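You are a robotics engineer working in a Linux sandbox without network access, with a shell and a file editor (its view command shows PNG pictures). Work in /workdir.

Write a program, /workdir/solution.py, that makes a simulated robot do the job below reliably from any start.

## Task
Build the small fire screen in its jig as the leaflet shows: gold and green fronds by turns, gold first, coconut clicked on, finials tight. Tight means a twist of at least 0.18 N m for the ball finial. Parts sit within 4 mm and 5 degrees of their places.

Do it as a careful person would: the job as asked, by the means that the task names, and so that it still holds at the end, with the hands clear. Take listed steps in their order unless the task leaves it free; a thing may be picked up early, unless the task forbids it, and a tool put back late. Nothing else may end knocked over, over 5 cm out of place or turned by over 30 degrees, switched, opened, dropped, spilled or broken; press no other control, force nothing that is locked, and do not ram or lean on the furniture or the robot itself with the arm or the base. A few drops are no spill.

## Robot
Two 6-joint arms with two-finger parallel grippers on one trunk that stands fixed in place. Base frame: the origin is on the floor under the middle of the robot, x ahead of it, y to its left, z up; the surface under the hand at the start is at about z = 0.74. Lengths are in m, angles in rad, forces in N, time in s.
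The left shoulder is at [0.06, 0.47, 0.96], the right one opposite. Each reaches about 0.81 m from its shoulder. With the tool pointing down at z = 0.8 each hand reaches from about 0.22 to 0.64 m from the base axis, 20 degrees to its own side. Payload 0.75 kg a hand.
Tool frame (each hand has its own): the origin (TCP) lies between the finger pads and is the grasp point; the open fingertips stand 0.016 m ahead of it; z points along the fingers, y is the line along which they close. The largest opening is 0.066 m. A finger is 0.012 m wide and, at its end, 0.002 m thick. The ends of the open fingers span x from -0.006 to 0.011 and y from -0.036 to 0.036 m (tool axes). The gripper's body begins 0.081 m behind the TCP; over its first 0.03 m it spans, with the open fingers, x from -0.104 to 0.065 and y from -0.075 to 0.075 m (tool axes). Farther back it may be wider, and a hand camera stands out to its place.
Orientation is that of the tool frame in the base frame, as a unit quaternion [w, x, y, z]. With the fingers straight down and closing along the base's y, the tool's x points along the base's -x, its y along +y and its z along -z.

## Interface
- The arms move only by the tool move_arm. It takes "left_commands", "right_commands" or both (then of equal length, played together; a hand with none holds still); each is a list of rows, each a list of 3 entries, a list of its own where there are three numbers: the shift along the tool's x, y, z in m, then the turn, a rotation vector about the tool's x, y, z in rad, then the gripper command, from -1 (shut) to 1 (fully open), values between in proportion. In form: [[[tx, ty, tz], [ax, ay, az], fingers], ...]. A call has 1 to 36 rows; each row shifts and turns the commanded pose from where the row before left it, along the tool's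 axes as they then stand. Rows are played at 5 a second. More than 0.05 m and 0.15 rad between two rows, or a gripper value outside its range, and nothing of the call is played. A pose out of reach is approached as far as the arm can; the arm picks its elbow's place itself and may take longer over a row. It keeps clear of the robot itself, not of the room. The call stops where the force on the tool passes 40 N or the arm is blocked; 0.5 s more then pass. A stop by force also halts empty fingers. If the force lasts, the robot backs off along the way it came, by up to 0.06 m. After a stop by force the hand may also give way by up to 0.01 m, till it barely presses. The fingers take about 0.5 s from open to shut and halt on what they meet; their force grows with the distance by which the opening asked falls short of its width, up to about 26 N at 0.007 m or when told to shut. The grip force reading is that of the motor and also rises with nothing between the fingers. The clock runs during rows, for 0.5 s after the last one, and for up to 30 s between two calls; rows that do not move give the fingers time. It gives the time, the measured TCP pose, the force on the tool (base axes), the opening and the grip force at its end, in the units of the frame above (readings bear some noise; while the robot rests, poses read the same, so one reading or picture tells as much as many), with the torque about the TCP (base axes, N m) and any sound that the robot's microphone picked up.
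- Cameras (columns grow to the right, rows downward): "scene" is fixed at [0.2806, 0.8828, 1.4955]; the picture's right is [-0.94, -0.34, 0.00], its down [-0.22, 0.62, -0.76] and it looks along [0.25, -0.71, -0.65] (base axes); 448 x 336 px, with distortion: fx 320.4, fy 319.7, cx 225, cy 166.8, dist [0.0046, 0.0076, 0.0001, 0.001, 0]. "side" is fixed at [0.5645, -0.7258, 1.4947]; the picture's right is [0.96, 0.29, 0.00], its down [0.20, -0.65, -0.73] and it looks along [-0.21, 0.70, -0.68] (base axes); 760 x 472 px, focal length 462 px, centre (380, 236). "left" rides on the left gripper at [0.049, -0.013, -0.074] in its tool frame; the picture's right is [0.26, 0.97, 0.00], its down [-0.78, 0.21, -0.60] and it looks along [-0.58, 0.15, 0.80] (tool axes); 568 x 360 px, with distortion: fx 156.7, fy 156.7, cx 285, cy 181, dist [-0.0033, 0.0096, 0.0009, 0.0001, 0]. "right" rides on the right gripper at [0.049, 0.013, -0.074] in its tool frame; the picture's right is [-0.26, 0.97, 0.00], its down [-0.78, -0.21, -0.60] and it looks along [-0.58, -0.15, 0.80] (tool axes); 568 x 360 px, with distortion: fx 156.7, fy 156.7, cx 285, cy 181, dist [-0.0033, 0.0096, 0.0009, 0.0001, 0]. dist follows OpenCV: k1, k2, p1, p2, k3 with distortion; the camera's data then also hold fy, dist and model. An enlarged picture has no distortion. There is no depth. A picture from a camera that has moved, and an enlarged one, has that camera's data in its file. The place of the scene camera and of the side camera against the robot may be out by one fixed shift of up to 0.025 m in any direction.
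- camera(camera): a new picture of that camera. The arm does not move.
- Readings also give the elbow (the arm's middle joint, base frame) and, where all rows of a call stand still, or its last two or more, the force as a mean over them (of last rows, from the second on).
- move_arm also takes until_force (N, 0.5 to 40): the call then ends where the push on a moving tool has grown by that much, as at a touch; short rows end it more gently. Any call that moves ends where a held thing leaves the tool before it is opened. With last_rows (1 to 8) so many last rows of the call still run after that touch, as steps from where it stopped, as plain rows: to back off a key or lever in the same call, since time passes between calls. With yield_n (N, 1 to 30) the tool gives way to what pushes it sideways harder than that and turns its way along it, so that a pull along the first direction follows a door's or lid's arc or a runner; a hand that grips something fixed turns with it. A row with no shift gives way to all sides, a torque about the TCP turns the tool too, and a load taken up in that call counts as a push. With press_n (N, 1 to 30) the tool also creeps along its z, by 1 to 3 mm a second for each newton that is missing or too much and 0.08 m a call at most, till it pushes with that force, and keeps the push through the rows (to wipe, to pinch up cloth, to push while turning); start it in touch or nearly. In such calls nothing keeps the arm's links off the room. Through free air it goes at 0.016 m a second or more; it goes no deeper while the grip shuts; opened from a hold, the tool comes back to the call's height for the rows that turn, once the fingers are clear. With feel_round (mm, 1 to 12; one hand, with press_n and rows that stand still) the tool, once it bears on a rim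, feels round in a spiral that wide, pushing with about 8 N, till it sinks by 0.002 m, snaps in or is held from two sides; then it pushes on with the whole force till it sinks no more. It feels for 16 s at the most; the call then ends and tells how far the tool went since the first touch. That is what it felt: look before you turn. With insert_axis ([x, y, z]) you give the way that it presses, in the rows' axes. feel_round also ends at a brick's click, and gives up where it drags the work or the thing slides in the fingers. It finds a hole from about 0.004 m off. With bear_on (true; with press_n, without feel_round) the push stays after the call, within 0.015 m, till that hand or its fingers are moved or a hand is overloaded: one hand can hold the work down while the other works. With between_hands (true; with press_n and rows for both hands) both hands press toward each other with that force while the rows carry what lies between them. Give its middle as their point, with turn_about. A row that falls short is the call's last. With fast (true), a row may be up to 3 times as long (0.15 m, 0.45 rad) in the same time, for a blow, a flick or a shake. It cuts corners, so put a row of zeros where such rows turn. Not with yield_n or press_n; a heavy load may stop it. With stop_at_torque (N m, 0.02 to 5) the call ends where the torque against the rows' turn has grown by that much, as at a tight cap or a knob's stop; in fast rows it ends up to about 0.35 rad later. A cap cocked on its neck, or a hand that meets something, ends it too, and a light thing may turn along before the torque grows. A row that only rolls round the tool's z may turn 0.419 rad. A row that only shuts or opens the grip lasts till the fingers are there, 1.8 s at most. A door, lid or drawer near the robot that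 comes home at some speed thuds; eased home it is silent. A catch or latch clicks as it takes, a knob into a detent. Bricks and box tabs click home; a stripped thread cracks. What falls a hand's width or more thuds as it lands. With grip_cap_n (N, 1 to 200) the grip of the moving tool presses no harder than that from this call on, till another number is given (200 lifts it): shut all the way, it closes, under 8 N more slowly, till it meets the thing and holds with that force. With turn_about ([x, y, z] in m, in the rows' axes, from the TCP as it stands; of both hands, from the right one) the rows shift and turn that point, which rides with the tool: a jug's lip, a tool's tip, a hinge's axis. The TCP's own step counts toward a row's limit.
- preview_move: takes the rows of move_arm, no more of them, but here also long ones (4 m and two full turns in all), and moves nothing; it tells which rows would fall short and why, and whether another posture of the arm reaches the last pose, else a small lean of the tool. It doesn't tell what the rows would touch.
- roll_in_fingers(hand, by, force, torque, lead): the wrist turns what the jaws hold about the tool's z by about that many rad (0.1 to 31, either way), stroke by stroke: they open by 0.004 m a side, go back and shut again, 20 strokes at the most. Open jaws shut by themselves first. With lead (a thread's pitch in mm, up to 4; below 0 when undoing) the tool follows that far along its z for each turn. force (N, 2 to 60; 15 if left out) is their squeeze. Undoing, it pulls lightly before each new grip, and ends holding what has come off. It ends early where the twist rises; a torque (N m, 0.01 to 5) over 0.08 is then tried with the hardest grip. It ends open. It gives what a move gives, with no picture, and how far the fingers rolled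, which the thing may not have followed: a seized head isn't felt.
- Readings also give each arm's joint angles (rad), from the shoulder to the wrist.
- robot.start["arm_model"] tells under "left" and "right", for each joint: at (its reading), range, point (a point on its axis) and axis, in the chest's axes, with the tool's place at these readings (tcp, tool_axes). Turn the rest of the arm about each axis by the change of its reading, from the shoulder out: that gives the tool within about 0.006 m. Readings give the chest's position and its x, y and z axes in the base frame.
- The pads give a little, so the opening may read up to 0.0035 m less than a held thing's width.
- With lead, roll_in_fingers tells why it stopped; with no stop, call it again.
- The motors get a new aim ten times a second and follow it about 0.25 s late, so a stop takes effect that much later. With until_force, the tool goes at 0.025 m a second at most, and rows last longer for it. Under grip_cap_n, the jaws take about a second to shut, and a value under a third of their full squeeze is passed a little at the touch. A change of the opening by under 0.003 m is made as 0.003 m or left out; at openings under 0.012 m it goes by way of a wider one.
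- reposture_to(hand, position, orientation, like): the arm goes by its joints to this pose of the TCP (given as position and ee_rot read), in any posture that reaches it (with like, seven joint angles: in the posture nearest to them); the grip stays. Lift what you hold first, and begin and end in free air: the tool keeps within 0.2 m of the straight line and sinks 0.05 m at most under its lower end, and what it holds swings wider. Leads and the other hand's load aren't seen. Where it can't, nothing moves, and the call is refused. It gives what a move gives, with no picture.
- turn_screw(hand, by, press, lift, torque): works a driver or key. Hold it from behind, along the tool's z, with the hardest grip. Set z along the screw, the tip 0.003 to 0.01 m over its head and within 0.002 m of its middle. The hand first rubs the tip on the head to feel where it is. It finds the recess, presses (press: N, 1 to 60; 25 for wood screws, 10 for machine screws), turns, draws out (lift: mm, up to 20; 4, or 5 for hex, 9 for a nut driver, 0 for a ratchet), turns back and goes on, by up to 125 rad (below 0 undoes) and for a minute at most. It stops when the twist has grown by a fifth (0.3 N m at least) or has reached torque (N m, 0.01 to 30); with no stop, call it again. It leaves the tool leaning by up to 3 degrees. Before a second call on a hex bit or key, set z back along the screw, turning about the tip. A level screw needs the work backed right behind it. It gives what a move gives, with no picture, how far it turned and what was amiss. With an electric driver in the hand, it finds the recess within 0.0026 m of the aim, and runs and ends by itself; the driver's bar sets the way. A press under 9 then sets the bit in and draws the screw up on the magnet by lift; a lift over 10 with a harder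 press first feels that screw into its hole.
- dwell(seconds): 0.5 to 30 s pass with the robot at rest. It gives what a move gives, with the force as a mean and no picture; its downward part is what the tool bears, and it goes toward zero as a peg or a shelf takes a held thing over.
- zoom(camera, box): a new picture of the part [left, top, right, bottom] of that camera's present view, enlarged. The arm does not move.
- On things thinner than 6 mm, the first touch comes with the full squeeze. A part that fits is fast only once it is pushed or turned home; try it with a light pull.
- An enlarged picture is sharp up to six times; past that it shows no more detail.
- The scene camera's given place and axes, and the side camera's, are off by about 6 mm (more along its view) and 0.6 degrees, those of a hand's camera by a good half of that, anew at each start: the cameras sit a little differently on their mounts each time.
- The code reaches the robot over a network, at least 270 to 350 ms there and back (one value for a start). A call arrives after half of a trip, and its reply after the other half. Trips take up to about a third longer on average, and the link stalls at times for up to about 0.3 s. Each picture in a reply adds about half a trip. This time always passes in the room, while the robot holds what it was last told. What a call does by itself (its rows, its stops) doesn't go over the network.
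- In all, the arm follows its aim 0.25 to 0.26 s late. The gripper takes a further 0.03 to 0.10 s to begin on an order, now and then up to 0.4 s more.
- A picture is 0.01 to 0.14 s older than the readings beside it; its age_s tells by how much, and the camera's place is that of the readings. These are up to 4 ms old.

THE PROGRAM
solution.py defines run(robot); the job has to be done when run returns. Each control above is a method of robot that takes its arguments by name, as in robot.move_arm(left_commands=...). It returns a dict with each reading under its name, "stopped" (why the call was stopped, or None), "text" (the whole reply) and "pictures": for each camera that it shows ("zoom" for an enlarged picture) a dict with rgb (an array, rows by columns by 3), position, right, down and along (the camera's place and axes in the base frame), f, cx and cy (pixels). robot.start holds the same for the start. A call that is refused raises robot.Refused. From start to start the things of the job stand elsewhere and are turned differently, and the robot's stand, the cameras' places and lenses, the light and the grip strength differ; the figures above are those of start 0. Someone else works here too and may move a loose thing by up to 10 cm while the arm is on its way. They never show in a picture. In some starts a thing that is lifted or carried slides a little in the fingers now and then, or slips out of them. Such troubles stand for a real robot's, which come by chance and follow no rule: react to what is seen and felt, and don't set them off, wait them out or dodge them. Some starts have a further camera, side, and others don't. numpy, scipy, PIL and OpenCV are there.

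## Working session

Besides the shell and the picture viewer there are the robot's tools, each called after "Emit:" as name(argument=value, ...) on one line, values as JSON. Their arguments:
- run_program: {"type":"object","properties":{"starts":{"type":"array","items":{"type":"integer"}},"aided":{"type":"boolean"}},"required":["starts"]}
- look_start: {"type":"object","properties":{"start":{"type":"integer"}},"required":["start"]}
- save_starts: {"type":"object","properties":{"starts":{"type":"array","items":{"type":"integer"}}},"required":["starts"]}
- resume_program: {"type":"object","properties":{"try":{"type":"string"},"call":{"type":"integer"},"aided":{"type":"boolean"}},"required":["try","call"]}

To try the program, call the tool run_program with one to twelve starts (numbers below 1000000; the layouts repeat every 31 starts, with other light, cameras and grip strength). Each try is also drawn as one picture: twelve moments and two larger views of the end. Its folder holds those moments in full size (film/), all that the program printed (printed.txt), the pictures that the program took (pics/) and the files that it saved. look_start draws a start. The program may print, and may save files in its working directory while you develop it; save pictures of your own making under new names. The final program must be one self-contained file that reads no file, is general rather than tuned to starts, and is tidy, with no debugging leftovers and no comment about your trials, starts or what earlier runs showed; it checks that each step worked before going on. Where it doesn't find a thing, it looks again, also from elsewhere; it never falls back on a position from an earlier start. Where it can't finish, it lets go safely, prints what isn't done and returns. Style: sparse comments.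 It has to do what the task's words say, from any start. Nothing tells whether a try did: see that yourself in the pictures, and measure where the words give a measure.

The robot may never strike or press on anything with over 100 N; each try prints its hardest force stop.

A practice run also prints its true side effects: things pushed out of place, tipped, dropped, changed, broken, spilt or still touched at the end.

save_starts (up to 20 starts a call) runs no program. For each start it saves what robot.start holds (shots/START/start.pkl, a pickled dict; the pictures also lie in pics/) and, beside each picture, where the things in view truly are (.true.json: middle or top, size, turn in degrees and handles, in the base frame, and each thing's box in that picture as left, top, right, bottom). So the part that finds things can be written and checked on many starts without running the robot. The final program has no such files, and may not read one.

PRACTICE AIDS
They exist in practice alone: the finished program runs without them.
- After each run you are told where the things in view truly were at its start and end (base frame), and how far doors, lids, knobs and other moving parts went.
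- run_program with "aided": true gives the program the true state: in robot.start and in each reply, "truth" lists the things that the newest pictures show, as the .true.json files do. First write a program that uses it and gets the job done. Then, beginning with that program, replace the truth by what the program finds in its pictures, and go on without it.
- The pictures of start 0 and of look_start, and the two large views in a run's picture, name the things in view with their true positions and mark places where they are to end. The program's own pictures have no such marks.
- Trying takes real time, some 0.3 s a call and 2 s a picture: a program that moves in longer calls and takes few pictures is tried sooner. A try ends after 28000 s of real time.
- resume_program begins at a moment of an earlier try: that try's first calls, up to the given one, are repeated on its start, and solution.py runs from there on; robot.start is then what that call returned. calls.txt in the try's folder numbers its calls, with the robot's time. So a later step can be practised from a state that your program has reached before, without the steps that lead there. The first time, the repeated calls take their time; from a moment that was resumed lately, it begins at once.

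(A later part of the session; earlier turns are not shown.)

View /workdir/v/a.png

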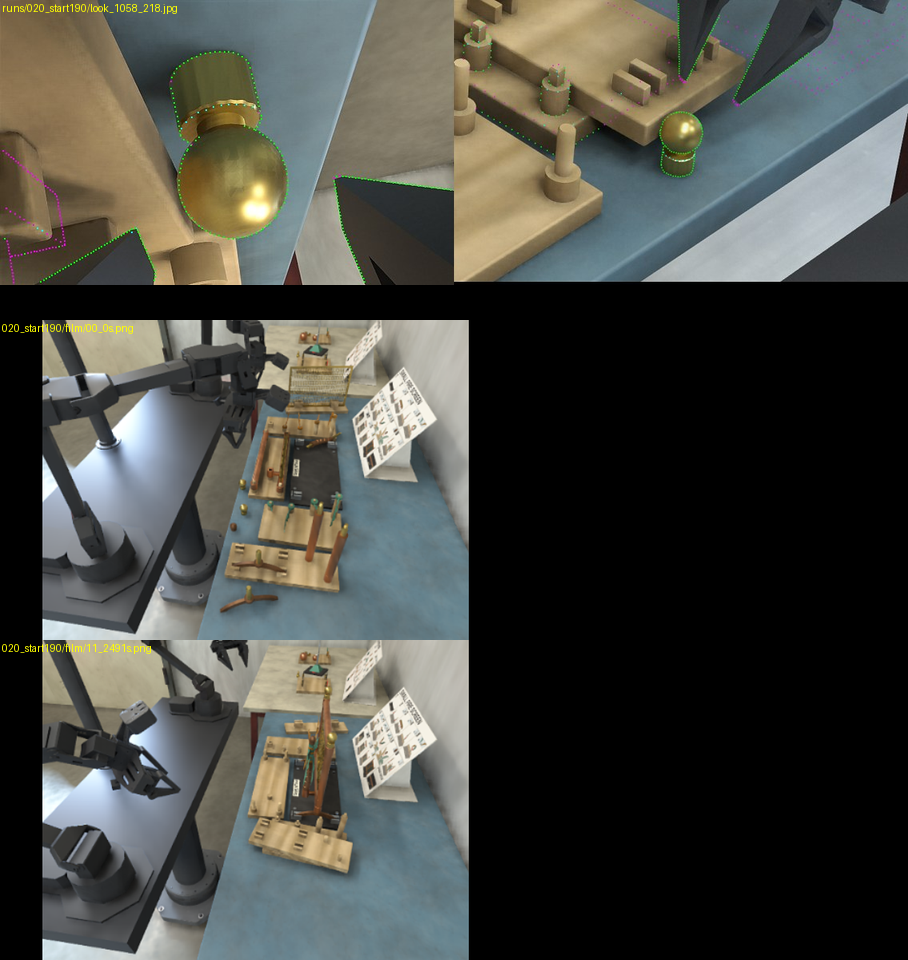

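```bash
cd /workdir; cat src/k_fitting.py
```

```text
# ---------------------------------------------------------------- fitting

HOVER = 3 * MM
SNUG, TIGHT, STOP = 0.09, 0.15, 0.15  # N m beyond the twist of a free thread
LEANS = np.arange(-4, 13.1, 0.25) * DEG


class Fitting:
    """Slides the part that an arm holds into its seat."""

    def __init__(self, job, seat, leg):
        self.job, self.motion, self.seat, self.arm, self.part = job, job.motion, seat, leg.arm, leg.arm.held
        self.hosts, self.bend = [host.part for host in seat.hosts], np.sign(leg.q_to[4])
        self.spin = pose(rz(yaw_of(inv(seat.pose()) @ leg.target)))

    @property
    def height(self):
        return self.seat.misfit(self.part.pose)[0]

    def tool_for(self, M):
        """The tool pose that gives the part this pose, leaning no more than reach and an overloaded shoulder demand."""
        arm, height = self.arm, self.seat.misfit(M)[0]
        lead = self.part.lead(arm.grip, -4.5 * DEG * np.clip((self.seat.depth - height) / 0.012, 0, 1))
        T = pose(ry(-LEANS) @ M[:3, :3], M[:3, 3]) @ self.spin @ lead @ inv(self.part.local)
        q = arm.solve(T, self.bend)
        reserve = 1.5 * DEG * arm.overloaded(q[LEANS == 0]) * np.clip(height / self.seat.depth, 0, 1)
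        rise = arm.overloaded(arm.q) * np.maximum(arm.q[1] - q[:, 1], 0)
        k = np.argmin(np.abs(LEANS - reserve) + 3 * rise + 3 * np.maximum(0.02 - leeway(q), 0))
        if LEANS[k]: note('    lean', round(LEANS[k] / DEG, 2), arm.overloaded(q[k]), q[k])  #dev
        return T[k]

    def tool_at(self, height):
        return self.tool_for(self.seat.pose(height))

    def look(self, slack, count=2, around=()):
        self.job.require(self.part, slack, count, self.hosts, around)

    def seated(self, within=None):
        note('  misfit', np.array(self.seat.misfit(self.part.pose)) / (MM, MM, DEG), miss(self.part.pose, self.seat.pose() @ self.spin))  #dev
        return self.seat.fits(self.part.pose, within)

    def engaged(self):
        """Whether the part would stay on its host if let go."""
        return self.seated(self.seat.depth - 9 * MM)

    def partway(self):
        """Whether a part that has stalled is far enough in to be let go and gripped anew."""
        return self.seated(max(self.seat.depth / 2, self.seat.depth - 0.014))

    def run(self, begun):
        seat, M = self.seat, self.part.pose
        seat.visits = seat.visits + 1 if begun else 1
        (height, aside, _), turn = seat.misfit(M), apart(seat.pose() @ self.spin, M)[1]
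        if not begun and (height > seat.depth + 0.03 or aside > 0.02 or turn > 15 * DEG or self.bend * self.arm.q[4] < 0):
            self.arrive()
        try:
            self.insert(begun)
        except Trouble:
            if not (self.arm.held and self.engaged()):
                self.withdraw()
                raise
        self.finish()

    def insert(self, begun):
        for attempt in range(3):
            if attempt or not begun:
                self.hover()
            if self.enter() or self.partway():
                return
            self.withdraw()
        raise Trouble(f'the {self.part.name} does not go in')

    def withdraw(self):
        for height in np.arange(self.height, self.seat.depth + HOVER, 7 * MM) if self.arm.held else ():
            self.motion.glide(self.arm, [self.tool_at(height + 7 * MM)], 0.005, push=3)

    def arrive(self):
        seat, moves = self.seat, self.seat.approach()
        self.motion.travel(self.arm, self.tool_for(moves[-1] @ seat.pose()), self.bend)
        for stretch in [moves[2:-1], moves[:2]] if len(moves) > 1 else [moves[:0]]:
            self.look((1.5, 1), 3, [seat.pose() @ self.spin])
            if len(stretch):
                self.motion.glide(self.arm, [self.tool_for(move @ seat.pose()) for move in stretch[::-1]])
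                self.arm.settle(0.35)

    def hover(self):
        arm, seat = self.arm, self.seat
        self.motion.glide(arm, [self.tool_at(seat.depth + k * HOVER) for k in (2, 1)])
        arm.settle(0.5)
        self.look((0.5, 0.3), 2, [seat.pose(seat.depth - 0.01) @ self.spin])
        self.motion.home_in(arm, lambda: self.tool_at(seat.depth + HOVER), self.part.local[:3, 3])

    def shake(self, force):
        keyed, M = len(self.seat.spins) == len(self.hosts) == 1, self.seat.pose(self.height - MM)
        shakes = [pose(rz(3 * DEG * np.sin(1.5 * a) * keyed), 1.5 * MM * rz(a) @ EX) for a in np.linspace(0, 4 * np.pi, 13)]
        self.motion.glide(self.arm, M @ np.array(shakes + [np.eye(4)]) @ inv(M) @ self.tool_for(M), 0.005, push=-force)

    def lower(self, level, slack):
        """Lowers the part to this height, shaking it where it stalls; true if it is then seen within slack of it."""
        arm, depth, stalls = self.arm, self.seat.depth, 0
        for _ in range(14):
            before = self.height
            sunk = max(depth - before, 0)
            if stalls:
                self.shake(2 + 3 * stalls)
            else:
                T = self.tool_at(max(depth - 1.5 * sunk - 5 * MM, level))
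                self.motion.glide(arm, [T], 0.005, push=-3 * (sunk > 2 * MM and level < 0.01))
            note('  level', stalls, round(self.height * 1e3, 1))  #dev
            stalls = stalls + 1 if before - self.height < min(3 * MM, 0.5 * (before - level)) else 0
            if self.height < level + MM + 2 * MM * stalls or stalls > 1:
                self.motion.glide(arm, [self.tool_at(self.height)])
                self.look((1.5, 1))
                if self.seated(level + slack + 0.7 * MM * stalls):
                    return True
                if stalls > 2 or self.height < level:
                    break
        return False

    def enter(self):
        return self.lower(0, (1.5 + 2 * self.part.cocks) * MM)

    def release(self):
        self.part.attach(self.hosts[0], doubt(1, 0.7))
        self.arm.held, self.part.sunk, self.part.wobble = None, self.seat.depth, doubt(2 if self.part.cocks else 0.3, 0.15)

    def finish(self):
        self.release()
        self.job.let_go(self.arm, self.part)
        self.look((1 + 2 * self.part.cocks, 0.7))
        if not self.seated():
            raise Trouble(f'the {self.part.name} does not sit in its place')


class Clicking(Fitting):
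    """Presses the coconut on, no harder than it takes to snap."""

    def __init__(self, job, seat, leg):
        super().__init__(job, seat, leg)
        self.hosts += [s.part for s in job.seats if 'frond' in s.name][-3:]

    def engaged(self):
        return 'snap' in self.motion.heard or 'click' in self.motion.heard

    def partway(self):
        return False

    def arrive(self):
        self.motion.heard = ''
        super().arrive()

    def enter(self):
        if not self.engaged() and self.lower(2 * MM, 1.5 * MM):
            for force in (10, 14, 18, 22, 26):
                if not self.engaged():
                    self.motion.glide(self.arm, [self.tool_at(self.height - 0.5 * MM)] * 2, push=-force)
            self.motion.glide(self.arm, [self.tool_at(self.height)])
        return self.engaged()

    def release(self):
        super().release()
        self.part.put(self.hosts[0], self.seat.offset, doubt(0.5, 0.5))


class Standing(Fitting):
    """Stands the panel against the near wall of its channel, where it leans least."""
    bias = -3.5 * MM

    def tool_at(self, height):
        return self.tool_for(shift(np.interp(height, (0.006, 0.016), (self.bias, 0))) @ self.seat.pose(height))

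    def enter(self):
        lean = tilt_of(self.tool_at(0) @ self.part.local)
        return self.lower(np.interp(lean / DEG, (4, 8, 13), (0, 0.007, 0.0095)), 1.5 * MM)

    def finish(self):
        """Guides the panel upright between loose fingers, as the arm may only have reached by leaning it."""
        arm, motion, seat = self.arm, self.motion, self.seat
        T = shift(self.bias / 2) @ pose(rz(yaw_of(seat.pose())), seat.pose()[:3, 3]) @ self.spin @ inv(self.part.local)
        T = np.array([turn_about(-2 * lean * EY, apply(T, 6 * MM * EZ)) @ T for lean in LEANS])
        k = np.argmin(np.abs(LEANS) + 3 * np.maximum(0.03 - leeway(arm.solve(T)), 0))
        if abs(self.part.pose[1, 3] - seat.pose()[1, 3]) > 2 * MM:
            self.shake(-2)
        self.release()
        motion.glide(arm, [arm.tool.pose])
        motion.set_fingers(arm, 8 * MM + 0.028 * abs(LEANS[k]))
        motion.home_in(arm, lambda: T[k])
        self.part.put(self.hosts[0], seat.offset, 0)
        self.job.let_go(arm, self.part)
        panel_lean(self.job)
        if not self.seated():
            raise Trouble('the panel does not sit in its channel')


def panel_lean(job):
    """Measures how far the panel's top edge lies behind the line between the uprights."""
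    panel, top = job.seat('panel').part or job.loose('panel')[0], job.seat('plain rail')
    panel.put(panel.parent, pose(rz(np.pi / 2), panel.local[:3, 3] * (0, 1, 1)), doubt((1, 0.2, 0), (2, 0.3, 1)))
    starts = [turn_about(a * DEG * EY, panel.local[:3, 3]) for a in (0, 1.5, -1.5, 3.2, -3.2)]
    job.require(panel, (0.1, 0.3), 3, [host.part for host in top.hosts], (), starts)
    lean = apply(inv(top.pose()) @ panel.pose, 0.2 * EZ)[0]
    note('  panel lean', round(lean * 1e3, 1), 'abs', round(panel.pose[0, 2] * 200, 1), 'rail', round(panel.parent.pose[0, 2] * 200, 1), 'base', (panel.local[:3, 3] * 1e3).round(1))  #dev
    return lean


def rock_panel(job, side, beyond):
    """With a fingertip on the near (-1) or far (1) face of the tipped panel, takes its top edge somewhat beyond upright."""
    motion, panel, options = job.motion, job.seat('panel').part, [(np.inf, None, None)]
    base = pose(rz(yaw_of(panel.parent.pose)), job.seat('panel').pose()[:3, 3])
    ways = itertools.product(np.linspace(-0.12, 0.12, 9), (0.16, 0.19), range(-40, 41, 20), range(0, 91, 6), (0, 90, -90))
    T = np.array([aim((0, y, z), *angles) for y, z, *angles in ways])
    girth = np.abs(T[:, 0, :2]) @ (6 * MM, 2 * MM) + 2.4 * MM
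    start, end = (base @ pose(p=np.outer(side * (girth + x), EX)) @ T @ at(-3.5, 0, -15.5) for x in (0.028, -beyond))
    sweeps = np.stack([start @ shift(z=-BACK_OFF), start, end], 1)
    for arm in job.arms:
        free = leeway(arm.solve(sweeps, 1)).min(1)
        cost = 3 * np.abs(T[:, 0, 2] - (side < 0)) + 3 * np.exp(-free / 0.12) + 0.5 * job.planner.rng.random(len(T))
        best = np.argsort(cost)[:300]
        clear = [hand_gap(solids, poses, np.zeros(len(best)), 0.012)
                 for solids, poses in ((job.planner.solids(panel), sweeps[best]), (as_solids([panel]), sweeps[best, :2]))]
        cost = np.where((free[best] > 0.06) & (not arm.held), cost[best] + crowding(0.5 * np.minimum(*clear) - MM), np.inf)
        options.append((cost.min(), arm, sweeps[best[cost.argmin()]]))
    cost, arm, sweep = min(options, key=lambda option: option[0])
    note('rock', side, cost, arm and (arm.name, sweep[-1][:3, 2].round(2).tolist(), (apply(inv(base) @ sweep[-1], 0.0155 * EZ) * 1e3).round()))  #dev
    if arm:
        motion.park(job.other(arm))
        motion.travel(arm, sweep[0], 1, 0)
        motion.home_in(arm, lambda: sweep[1])
        motion.glide(arm, sweep[[2, 2, 2]], 0.003)
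        motion.glide(arm, sweep[1::-1], 0.006)


class Capping(Fitting):
    """Lowers the top rail, swerving with the uprights so that its channel catches the leaning panel."""

    def __init__(self, job, seat, leg):
        super().__init__(job, seat, leg)
        self.hosts.append(job.seat('panel').part)

    def partway(self):
        return self.engaged()

    def tool_at(self, height):
        edge = inv(self.seat.pose()) @ self.hosts[-1].pose @ at(z=200, R=rz(-np.pi / 2))
        share = np.interp(height, (0.002, 0.008, 0.016, 0.019), (0, 1, 1, 0))
        swerve = 1.25 * share * edge[0, 3]  # the panel rocks along a little
        roll = np.clip((np.clip(swerve, -3.5 * MM, 3.5 * MM) - swerve) / 0.014, -9 * DEG, 9 * DEG)
        aside = pose(rz(share * yaw_of(edge)), np.clip(swerve + 0.014 * roll, -6.5 * MM, 6.5 * MM) * EX)
        return self.tool_for(self.seat.pose(height) @ aside @ turn_about(roll * EY, 3 * MM * EZ))

    def enter(self):
        if self.height > 0.021 and not self.lower(0.019, 3 * MM):
            return False
        if abs(panel_lean(self.job)) > 5 * MM or self.height > 8 * MM:
            self.motion.glide(self.arm, [self.tool_at(0.016)], 0.003, push=3 * (self.height < 0.013))
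            self.look((1.5, 1))
            self.motion.home_in(self.arm, lambda: self.tool_at(0.014), self.part.local[:3, 3])
        return self.lower(0.008, 2 * MM) and self.lower(0, 1.5 * MM)

    def finish(self):
        """A rail that has come to rest on the panel's edge drops home once the panel is pushed under its channel."""
        self.release()
        self.job.let_go(self.arm, self.part)
        for push in range(4):
            if push:
                rock_panel(self.job, -1, 2.5 * MM * push)
            self.job.require(self.part, (3, 1.5), 2, self.hosts[:2], (), [np.eye(4), shift(z=-self.height)])
            lean = panel_lean(self.job)
            if self.height < 7 * MM or lean > -2 * MM:
                break
        if not self.seated() or abs(lean) > 5 * MM:
            raise Trouble('the top rail does not sit on the panel')
        self.part.attach(self.job.scene.jig, 0)


class Screwing(Fitting):
    """Sets a finial on its thread and turns it stroke by stroke, the hand circling about the upright's axis."""
    opening, press = 0.05, 4

    def arc(self, T):
        """The turns about the seat's axis that the hand can make from this pose, in clockwise order."""
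        arm, M, angles = self.arm, self.seat.pose(), np.arange(120, -121, -6) * DEG
        poses = M @ pose(rz(angles)) @ inv(M) @ T
        q, solids = arm.solve(poses, self.bend), self.job.planner.solids(self.part)
        clear = hand_gap(solids, poses[:, None], np.full(len(q), self.opening), 0.01)
        clear = np.minimum(clear, gap(solids, *arm_balls(*arm.links(q)[:2]), 0.01))
        free = leeway(arm.solve(np.array([poses, shift(z=0.02) @ poses, poses @ shift(z=-BACK_OFF)]), self.bend)).min(0)
        good = (free > 0.05) & (q[:, 2] > 0.62) & (clear > 4 * MM) & (np.abs(np.gradient(q, axis=0)).max(1) < 0.4) | (angles == 0)
        stretch = np.cumsum(~good)
        return angles[good & (stretch == stretch[angles == 0])]

    def circle(self, angles, height):
        return self.seat.pose(height) @ pose(rz(angles)) @ self.grasp

    def hover(self):
        self.grasp = self.spin @ inv(self.part.local)
        angles = self.arc(self.circle(0, 0))
        self.motion.glide(self.arm, self.circle(angles[angles >= 0][::-1], self.seat.depth + 3 * HOVER))
        self.spin = pose(rz(angles[0])) @ self.spin
        super().hover()

    def enter(self):
        for force in (3, 6):
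            if self.height > self.seat.depth:
                self.motion.glide(self.arm, [self.tool_at(self.seat.depth - 4 * MM)], 0.005)
                self.shake(force)
                self.look((1.5, 1))
        return self.seated(self.seat.depth + MM)

    def stroke(self, angles, **options):
        """Turns the finial through these angles and goes back with open fingers; gives the twist, or None after a stop."""
        arm, motion = self.arm, self.motion
        if not arm.held:
            motion.home_in(arm, lambda: self.circle(angles[0], self.height))
            motion.set_fingers(arm, 0)
        try:
            reply = motion.glide(arm, self.circle(angles, self.height), push=-self.press, **options)
            note('stroke', len(angles) * 6 - 6, options, round(arm.width * 1e3, 1), reply[arm.name + '_gripper_force'], reply[arm.name + '_wrist_torque'][2], bool(reply['stopped']), self.press)  #dev
            if self.press > Screwing.press and not reply['stopped']:
                motion.glide(arm, [arm.tool.pose])
        finally:
            if arm.held:
                self.release()
            motion.set_fingers(arm, self.opening)
        arm.settle(bool(reply['stopped']))
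        poses = self.circle(self.angles, self.height)
        motion.glide(arm, poses[norm(rotvec(inv(poses) @ arm.tool.pose)).argmin()::-1])
        arm.settle(0.35)
        return None if reply['stopped'] else reply[arm.name + '_wrist_torque'][2]

    def look_at_thread(self):
        """A finial that has caught its thread is in line with the upright, which rocks along with it."""
        upright, M = self.hosts[0], self.part.local
        self.part.put(upright, pose(rz(yaw_of(M)), M[2, 3] * EZ), doubt(0, (0, 0, 1.5)))
        upright.loosen(doubt((0.6, 0.6, 0), 0))
        self.look((0.5, 0.4))

    def tighten(self):
        """Long strokes run the finial down. A stop makes the wrist spring back, so short strokes without one end the work."""
        idle, hard, short, before = [0.09], [], 0, np.inf
        self.stroke(self.angles[self.angles <= 0], stop_at_torque=STOP)
        for k in range(int(45 * np.pi / max(np.ptp(self.angles), 1))):
            if k % 6 == 0:
                self.look_at_thread()
                if not self.seated(self.seat.depth + 2 * MM):
                    break
                if before - self.height < 0.55 * MM * min(np.ptp(self.angles), 1.4) and not hard:
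                    self.press = min(self.press + 7, 15)  # so that the upright no longer turns along
                before = self.height
            long = self.angles[:14] if self.height < 2.5 * MM else self.angles
            twist = self.stroke(self.angles[:7]) if short else self.stroke(long, stop_at_torque=STOP)
            excess = np.inf if twist is None else twist - np.median(idle)
            if excess < SNUG:
                idle, short = idle + [twist], max(short - 1, 0)
                continue
            if short and twist and self.height < 4.5 * MM:
                hard, self.press = hard + [excess], Screwing.press
            if np.sum(np.greater(hard, TIGHT)) > 2 or len(hard) > 8:
                return True
            short = 2
        return False

    def finish(self):
        self.grasp = self.spin @ inv(self.part.local)
        self.angles = self.arc(self.circle(0, 0))
        tight = self.tighten()
        with suppress(Trouble):
            self.job.let_go(self.arm, self.part)
        self.look_at_thread()
        if not (tight and self.seated(4.5 * MM)):
            raise Trouble('the finial is not screwed down tight')


FITTINGS = {'coconut': Clicking, 'panel': Standing, 'plain rail': Capping, 'finial': Screwing}
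```

```bash
cd /workdir; cat src/l_job.py; cat src/i_motion.py
```

```text
# ---------------------------------------------------------------- the job

ATTEMPTS = 18
ELBOW_ROOM = Shape([rod(OTHER, 170, 0, 300)])


class Job:
    def __init__(self, robot):
        self.scene = Scene()
        self.arms = [Arm(self.scene.belief, name, robot.start) for name in ('left', 'right')]
        stock(self.scene)
        self.seats, self.planner = leaflet(self.scene.jig), Planner(self.scene, self.arms)
        self.motion = Motion(robot, self.planner)
        self.sight, self.jig_clear = Sight(robot, self.scene, self.motion), False

    def holder(self, part):
        return next((arm for arm in self.arms if arm.held is part), None)

    def other(self, arm):
        return self.arms[1 - self.arms.index(arm)]

    def seat(self, name):
        return next(seat for seat in self.seats if seat.name == name)

    def loose(self, name=None):
        fitted = [seat.part for seat in self.seats]
        return [b for b in self.scene.bodies if isinstance(b, Part) and b not in fitted and name in (None, b.name)]

    def coming(self, seats):
        """The solids that will fill these seats."""
        shapes = {b.name: b.shape for b in self.scene.bodies}
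        return [(shapes[seat.name], seat.pose(), 0) for seat in seats if not seat.part]

    def require(self, part, *arguments):
        part.found = self.sight.check(part, *arguments)
        if not part.found:
            self.sight.doubted |= {part} - set(self.loose())
            raise Trouble(f'the {part.name} is not where it was expected')

    def reach_for(self, part, leg):
        arm, motion, G, planned = leg.arm, self.motion, leg.grip.pose, part.pose
        opening = self.planner.opening(part, planned @ G, leg.grip.width)
        motion.travel(arm, planned @ G @ shift(z=-BACK_OFF), leg.q_from[4], opening)
        self.require(part, (1.5, 1.5))
        T = part.pose @ G
        distance, angle = apart(planned @ G, T)
        if distance > 6 * MM or angle > 8 * DEG:
            raise Trouble(f'the {part.name} has moved')
        motion.glide(arm, [T @ shift(z=-0.75 * BACK_OFF), T @ shift(z=-3 * MM), T])
        if apart(arm.tool.pose, T)[0] > 6 * MM + 2 * self.planner.daring:
            self.back_out(part, leg, f'the hand is blocked at the {part.name}')
        motion.home_in(arm, lambda: T)
        if not leg.grip.firm:
            motion.glide(arm, [shift(z=-6 * MM) @ T])  # till the fingertips touch what the part lies on

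    def back_out(self, part, leg, reason):
        self.motion.glide(leg.arm, [leg.arm.tool.pose @ shift(z=-BACK_OFF)])
        part.shunned.append(leg.grip.pose)
        raise Trouble(reason)

    def take(self, part, leg, lifting):
        arm, motion, grip = leg.arm, self.motion, leg.grip
        other, host, place = self.other(arm), part.parent, part.local
        handed = other.held is part
        if not handed:
            motion.park(other)
        self.reach_for(part, leg)
        gentle = part.cocks and isinstance(host, Body) and lifting and grip.width > 0.02
        motion.set_fingers(arm, 0, 8 if gentle else FULL_GRIP)
        note('grip', part.name, round(arm.width * 1e3, 1), round(grip.width * 1e3, 1))  #dev
        least, most = (grip.width - 4.5 * MM, grip.width + 2.5 * MM) if grip.firm else (3 * MM, grip.width + 5 * MM)
        if not least < arm.width < most:
            motion.set_fingers(arm, opening_for(max(arm.width, grip.width)))
            self.back_out(part, leg, f'the fingers missed the {part.name}')
        part.attach(arm.tool, doubt(1, 1, grip.pose))
        if handed:
            self.let_go(other, part)
        arm.held, arm.grip = part, grip
        if lifting and not handed:
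            self.lift(part, leg, host, place)
        if gentle:
            motion.set_fingers(arm, 0)
        motion.park(other)

    def lift(self, part, leg, host, place):
        """Draws a part clear of its host, and puts it back if it does not come free."""
        arm, T, hosts = leg.arm, leg.arm.tool.pose, [host] * isinstance(host, Body)
        start = pose(rz(yaw_of(part.pose)), part.pose[:3, 3]) if hosts and part.cocks else part.pose
        part.last_rest = (host, place) if hosts else None
        for way in (leg.way_out, shift(z=6 * MM) @ leg.way_out[-1:]):
            poses = way @ start @ inv(part.local)
            self.motion.glide(arm, poses, 0.005 if hosts else 0.008, push=2 * len(hosts))
            if part.cocks and arm.tool.pose[2, 3] < poses[-1, 2, 3] - 3 * MM:
                self.sight.doubted.update(hosts)  # the hand sags under the weight of the rack
            part.found = self.sight.check(part, (3, 2), 2, hosts)
            if host in self.sight.doubted:
                break
            for rack in [b for b in self.sight.doubted if not isinstance(b, Part)]:
                self.sight.relocate(rack)
            if not part.found:
                raise Trouble(f'the {part.name} is not seen in the fingers')
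            if gap(as_solids(hosts), apply(part.pose, part.shape.corners)[None], 0, 0.01)[0] > 3 * MM:
                return
        self.motion.glide(arm, [T], 0.005)
        part.put(host, place, doubt(1, 0.7))
        part.shunned.append(leg.grip.pose)
        self.let_go(arm, part)
        raise Trouble(f'the {part.name} sticks to the {host.name}')

    def let_go(self, arm, part):
        arm.held = None
        self.motion.set_fingers(arm, self.planner.opening(part, arm.tool.pose, arm.grip.width))
        self.motion.glide(arm, [arm.tool.pose @ shift(z=-BACK_OFF)])

    def lay_down(self, part, leg):
        arm, motion = leg.arm, self.motion
        motion.travel(arm, leg.way_in[-1] @ leg.target @ inv(part.local), leg.q_to[4])
        self.require(part, (1.5, 1))
        T = leg.target @ inv(part.local)
        motion.glide(arm, [shift(z=8 * MM) @ T, shift(z=-MM) @ T], 0.005)
        part.attach(self.scene.ground, doubt(4, 3, shift(*part.balance)))
        part.laying_cost += 3
        self.let_go(arm, part)
        self.require(part, (2, 2))

    def drag(self, part, leg):
        arm, motion, move = leg.arm, self.motion, leg.target @ inv(part.pose)
        motion.park(self.other(arm))
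        self.reach_for(part, leg)
        motion.set_fingers(arm, leg.grip.width - 6 * MM, 8)
        T, arm.grip = shift(z=MM) @ arm.tool.pose, leg.grip
        with suppress(Trouble):
            motion.glide(arm, [T, move @ T], 0.004)
        part.put(self.scene.ground, arm.tool.pose @ inv(T) @ part.pose, doubt(3, 2, leg.grip.pose))
        part.shunned.append(leg.grip.pose)
        self.let_go(arm, part)
        self.require(part, (2, 2))

    def carry(self, part, seat, legs):
        begun = seat is not None and seat.bears(part)
        for leg in legs:
            if leg.kind == 'drag':
                return self.drag(part, leg)
            if leg.arm.held is not part:
                self.take(part, leg, not begun)
            if leg.kind == 'lay down':
                return self.lay_down(part, leg)
            if leg.kind == 'hand over':
                self.motion.travel(leg.arm, leg.target @ inv(part.local), leg.q_to[4])
            if leg.kind == 'fit':
                FITTINGS.get(seat.name, Fitting)(self, seat, leg).run(begun)
                seat.part = part

    def regain(self, part):
        """Looks for a part in the fingers or on its last host, then anywhere."""
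        last = part.middle
        if part.parent is self.scene.ground and part.last_rest:
            part.put(*part.last_rest, doubt(1, 1))
        if self.holder(part) or isinstance(part.parent, Body):
            for arm in self.arms:
                with suppress(Trouble):
                    self.motion.park(arm)
            part.found = True
            part.found = part.known and self.sight.check(part, (3, 2), 3)
        if not part.found and self.holder(part):
            raise Trouble(f'the {part.name} is not seen in the fingers')
        if not part.found and part.parent in self.sight.doubted:
            raise Trouble(f'the {part.parent.name} has been shifted')
        if not part.found:
            self.sight.hunt(part, [np.append(last[:2], TABLE_Z)] * bool(in_workspace(last)))

    def review(self):
        """Looks again at the racks and fitted parts that a picture has cast doubt on."""
        for body in [b for b in self.scene.bodies if b in self.sight.doubted]:
            seat = next((s for s in self.seats if s.part is body), None)
            self.motion.park(*self.arms)
            note('review', body.name)  #dev
            if isinstance(body, Part):
                body.found = self.sight.check(body, (2, 2), 3)
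            else:
                self.sight.relocate(body)
            if seat and not (body.found and seat.fits(body.pose)):
                seat.part = None
        self.sight.doubted.clear()

    def dare_more(self):
        self.planner.daring = min(self.planner.daring + MM, 3 * MM)

    def set_aside(self, part, coming):
        legs = self.planner.aside(part, coming)
        if not legs:
            self.dare_more()
            raise Trouble(f'no grip moves the {part.name} aside')
        self.carry(part, None, legs)

    def clear_jig(self):
        """Lays the trunk aside if feet and rail would cover it."""
        seat, coming = self.seats[3], self.coming(self.seats[:3])
        trunk = next(b for b in self.scene.bodies if b.name == seat.name)
        if not trunk.known:
            self.regain(trunk)
        clear = 0 if self.holder(trunk) else gap(coming, apply(trunk.pose, trunk.dots)[None], 0, 0.06)[0]
        self.jig_clear = clear > 0.05 or clear > 8 * MM and self.planner.legs(trunk, seat, coming)[0] < 14
        if not self.jig_clear:
            self.set_aside(trunk, coming)

    def unblock(self, part, seat):
        """Moves a loose neighbour that keeps the hands from a part."""
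        def distance(other):
            return norm((other.middle - part.middle)[:2])
        near = [b for b in self.loose() if b is not part and b.known and b.laying_cost < np.inf and distance(b) < 0.17]
        near.sort(key=distance)
        for k, other in enumerate(near[:4]):
            if self.planner.legs(part, seat, going=near[:k + 1])[1]:
                self.planner.daring = 0.0
                return self.set_aside(other, [(ELBOW_ROOM, shift(*part.middle[:2], TABLE_Z), 0), *self.coming(self.seats)])

    def fill(self, seat):
        """Plans and carries out the way of the part that is easiest to bring to a seat."""
        parts = self.loose(seat.name)
        for arm in self.arms:
            if arm.held and arm.held not in parts:
                self.set_aside(arm.held, self.coming(self.seats))
        parts = [b for b in parts if self.holder(b)] or [b for b in parts if seat.bears(b)] or parts
        for part in parts:
            if not part.known:
                self.regain(part)
        _, legs, part = min([(*self.planner.legs(part, seat), part) for part in parts], key=lambda plan: plan[0])
        if not legs and self.planner.daring > 1.5 * MM and not self.holder(part):
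            self.unblock(part, seat)
        if not legs or legs[-1].kind != 'fit':
            self.dare_more()
        if not legs:
            raise Trouble(f'no grip brings the {seat.name} to its place')
        self.carry(part, seat, legs)

    def next_seat(self):
        return next((seat for seat in self.seats if not seat.part), None)

    def step(self, seat):
        if self.sight.doubted:
            self.review()
        elif not self.jig_clear:
            self.clear_jig()
        else:
            if seat.name == 'plain rail' and panel_lean(self) > 6 * MM:
                rock_panel(self, 1, 2 * MM)
            self.fill(seat)
            if not self.next_seat():
                self.motion.park(*self.arms)
                self.sight.inspect([s.part for s in self.seats])
                self.review()

    def build(self):
        self.sight.survey()
        checkpoint('survey')  #dev
        self.assemble()

    def assemble(self):
        attempts = Counter()
        while seat := self.next_seat():
            stage = seat, self.jig_clear
            attempts[stage] += 1
            if attempts[stage] == 1:
                self.planner.daring = 0.0
            try:
                self.step(seat)
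            except Trouble as trouble:
                note('TROUBLE', trouble)  #dev
                print(trouble)
                attempts[stage] += trouble.setback
            checkpoint(seat.name if seat.part else '')  #dev
            if attempts[stage] >= ATTEMPTS and not seat.part:
                raise Trouble(f'giving up on the {seat.name}')

    def put_away(self, arm):
        """Lays down what a hand holds; if no good spot is found, it is lowered till it touches."""
        part = arm.held
        part.laying_cost, part.found = 0, True
        with suppress(Trouble):
            self.set_aside(part, [])
        if arm.held:
            height = apply(part.pose, part.shape.corners)[:, 2].min() - TABLE_Z
            with suppress(Trouble):
                self.motion.glide(arm, [shift(z=-height) @ arm.tool.pose], 0.005, until_force=12)
            part.attach(self.scene.ground, 0)
            self.let_go(arm, part)

    def wind_up(self):
        for arm in self.arms:
            with suppress(Trouble):
                if arm.held:
                    self.put_away(arm)
            with suppress(Trouble):
                self.motion.park(arm)
        missing = [seat.name for seat in self.seats if not seat.part]
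        print('Not done: ' + ', '.join(missing) if missing else 'The fire screen is built.')


def run(robot):
    job = Job(robot)
    try:
        job.build()
    except Trouble as trouble:
        print(trouble)
    job.wind_up()
# ---------------------------------------------------------------- moving

def aim(place, heading, pitch, roll=0):
    return pose(rz(heading * DEG) @ ry(np.pi - pitch * DEG) @ rz(roll * DEG), place)


def lookouts(side):
    """Tool poses from which a hand's camera covers its half of the table; the last one is where it rests."""
    return [aim((0.30, 0.20 * side, 1.15), -20 * side, 20), aim((0.50, 0.30 * side, 1.15), -20 * side, 20, 140 * side),
            aim((0.46, 0.56 * side, 1.12), -60 * side, 25), aim((0.36, 0.55 * side, 1.15), 0, 15),
            aim((0.24, 0.36 * side, 1.10), -45 * side, 45)]


def apart(A, B):
    """Distance and angle between two poses."""
    D = inv(A) @ B
    return norm(D[:3, 3]), norm(rotvec(D))


class Motion:
    def __init__(self, robot, planner):
        self.robot, self.planner, self.arms, self.heard = robot, planner, planner.arms, ''

    def call(self, control, **arguments):
        try:
            reply = control(**arguments)
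        except self.robot.Refused as refusal:
            raise Trouble(f'a move was refused: {refusal}')
        for arm in self.arms:
            arm.read(reply)
            if arm.held and arm.width < max(1.5 * MM, arm.grip.firm * (arm.grip.width - 0.017)):
                arm.held.attach(self.planner.scene.ground, 0)
                arm.held.found, arm.held, reply['stopped'] = False, None, f'the {arm.held.name} slipped out'
        self.heard += reply['text']
        return reply

    def play(self, paths, opening=None, **options):
        """Plays joint paths of one or both arms; the fingers go to the opening halfway through."""
        count = max(map(len, paths.values()))
        for first in range(0, count, 36):
            steps, rows = range(first, min(first + 36, count)), {}
            for arm, path in paths.items():
                openings = [arm.opening if opening is None or k < count // 2 else opening for k in steps]
                rows[arm.name + '_commands'] = arm.rows([path[min(k, len(path) - 1)] for k in steps], openings)
            reply = self.call(self.robot.move_arm, **rows, **options)
            if reply['stopped']:
                for arm in paths:
                    arm.push = np.zeros(6)
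                    arm.settle(1)
                if options and any(cause in reply['stopped'] for cause in ('torque', 'left the tool')):
                    break
                raise Trouble(f'a move was stopped: {reply["stopped"]}')
        track(paths, reply)  #dev
        return reply

    def sweep(self, goals, trust=0.5):
        """Takes both arms straight to these joint angles, high above the table."""
        self.play({arm: paced([arm.q, q], 0.04) for arm, q in zip(self.arms, goals)})
        for arm in self.arms:
            arm.settle(trust)

    def travel(self, arm, T, bend=1, opening=None):
        goal, path = arm.solve(T, np.sign(bend)), []
        if leeway(goal) < -0.02:
            raise Trouble(f'the {arm.name} arm does not reach')
        corners = self.planner.route(arm, goal, max(arm.width, opening or 0))
        for a, b in zip(corners, corners[1:]):
            if a[4] * b[4] > 0:
                path += paced([a, b], 0.015 + 0.015 * arm.grip.firm if arm.held else 0.04)
                continue
            if path:
                self.play({arm: path})
            M, path = arm_links(b)[2], [b]
            self.call(self.robot.reposture_to, hand=arm.name, position=(M[:3, 3] + arm.shoulder).tolist(),
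                      orientation=np.roll(Rotation.from_matrix(M[:3, :3]).as_quat(), 1).tolist(),
                      like=np.insert(b * arm.signs, 2, 0).tolist())
            arm.settle(1)
        self.play({arm: path}, opening)
        note('travel', arm.name, len(corners), len(path), miss(arm.tool.pose, T), arm.q)  #dev
        arm.settle(0.35)

    def line(self, arm, poses, pace):
        steps, last = [], arm.tool.pose
        for T in poses:
            distance, angle = apart(last, T)
            count = int(max(distance / pace, angle / min(0.11, 10 * pace))) + 1
            steps += [blend(last, T, (k + 1) / count) for k in range(count)]
            last = T
        path = arm.solve(np.array(steps))
        if leeway(path).min() < -0.09 or np.abs(np.diff([arm.q, *path], axis=0)).max() > 0.8:
            raise Trouble(f'the {arm.name} arm cannot follow a straight line')
        return [*path, path[-1]]

    def glide(self, arm, poses, pace=0.012, push=0.0, **options):
        """Moves the tool along straight lines through these poses, pushing upward by so many newtons."""
        path = self.line(arm, poses, pace)
        arm.push[5] = push
        reply = self.play({arm: path}, **options)
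        arm.push[5] = 0
        note('  glide', push, miss(arm.tool.pose, poses[-1]), np.array(reply[arm.name + '_wrist_force']), np.array(reply[arm.name + '_wrist_torque']), sounds(reply))  #dev
        return reply

    def home_in(self, arm, goal, point=np.zeros(3)):
        """Brings a point that rides on the free tool close to where it is with the tool at goal()."""
        for k in range(3):
            T = goal()
            if norm(apply(arm.tool.pose, point) - apply(T, point)) < 1.8 * MM and apart(arm.tool.pose, T)[1] < 1.5 * DEG:
                return
            self.glide(arm, [T])
            if apart(arm.tool.pose, T)[0] > 6 * MM and k:
                return
            arm.settle(0.5)

    def set_fingers(self, arm, opening, force=FULL_GRIP):
        row, arm.opening = [[0, 0, 0], [0, 0, 0], float(2 * min(opening, WIDE_OPEN) / WIDE_OPEN - 1)], opening
        return self.call(self.robot.move_arm, grip_cap_n=force, **{arm.name + '_commands': [row, row]})

    def park(self, *arms):
        for arm in arms:
            T = lookouts(arm.side)[-1]
            if np.abs(arm.q - arm.solve(T, 1)).max() > 0.15:
                self.travel(arm, T, opening=None if arm.held else WIDE_OPEN)
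```

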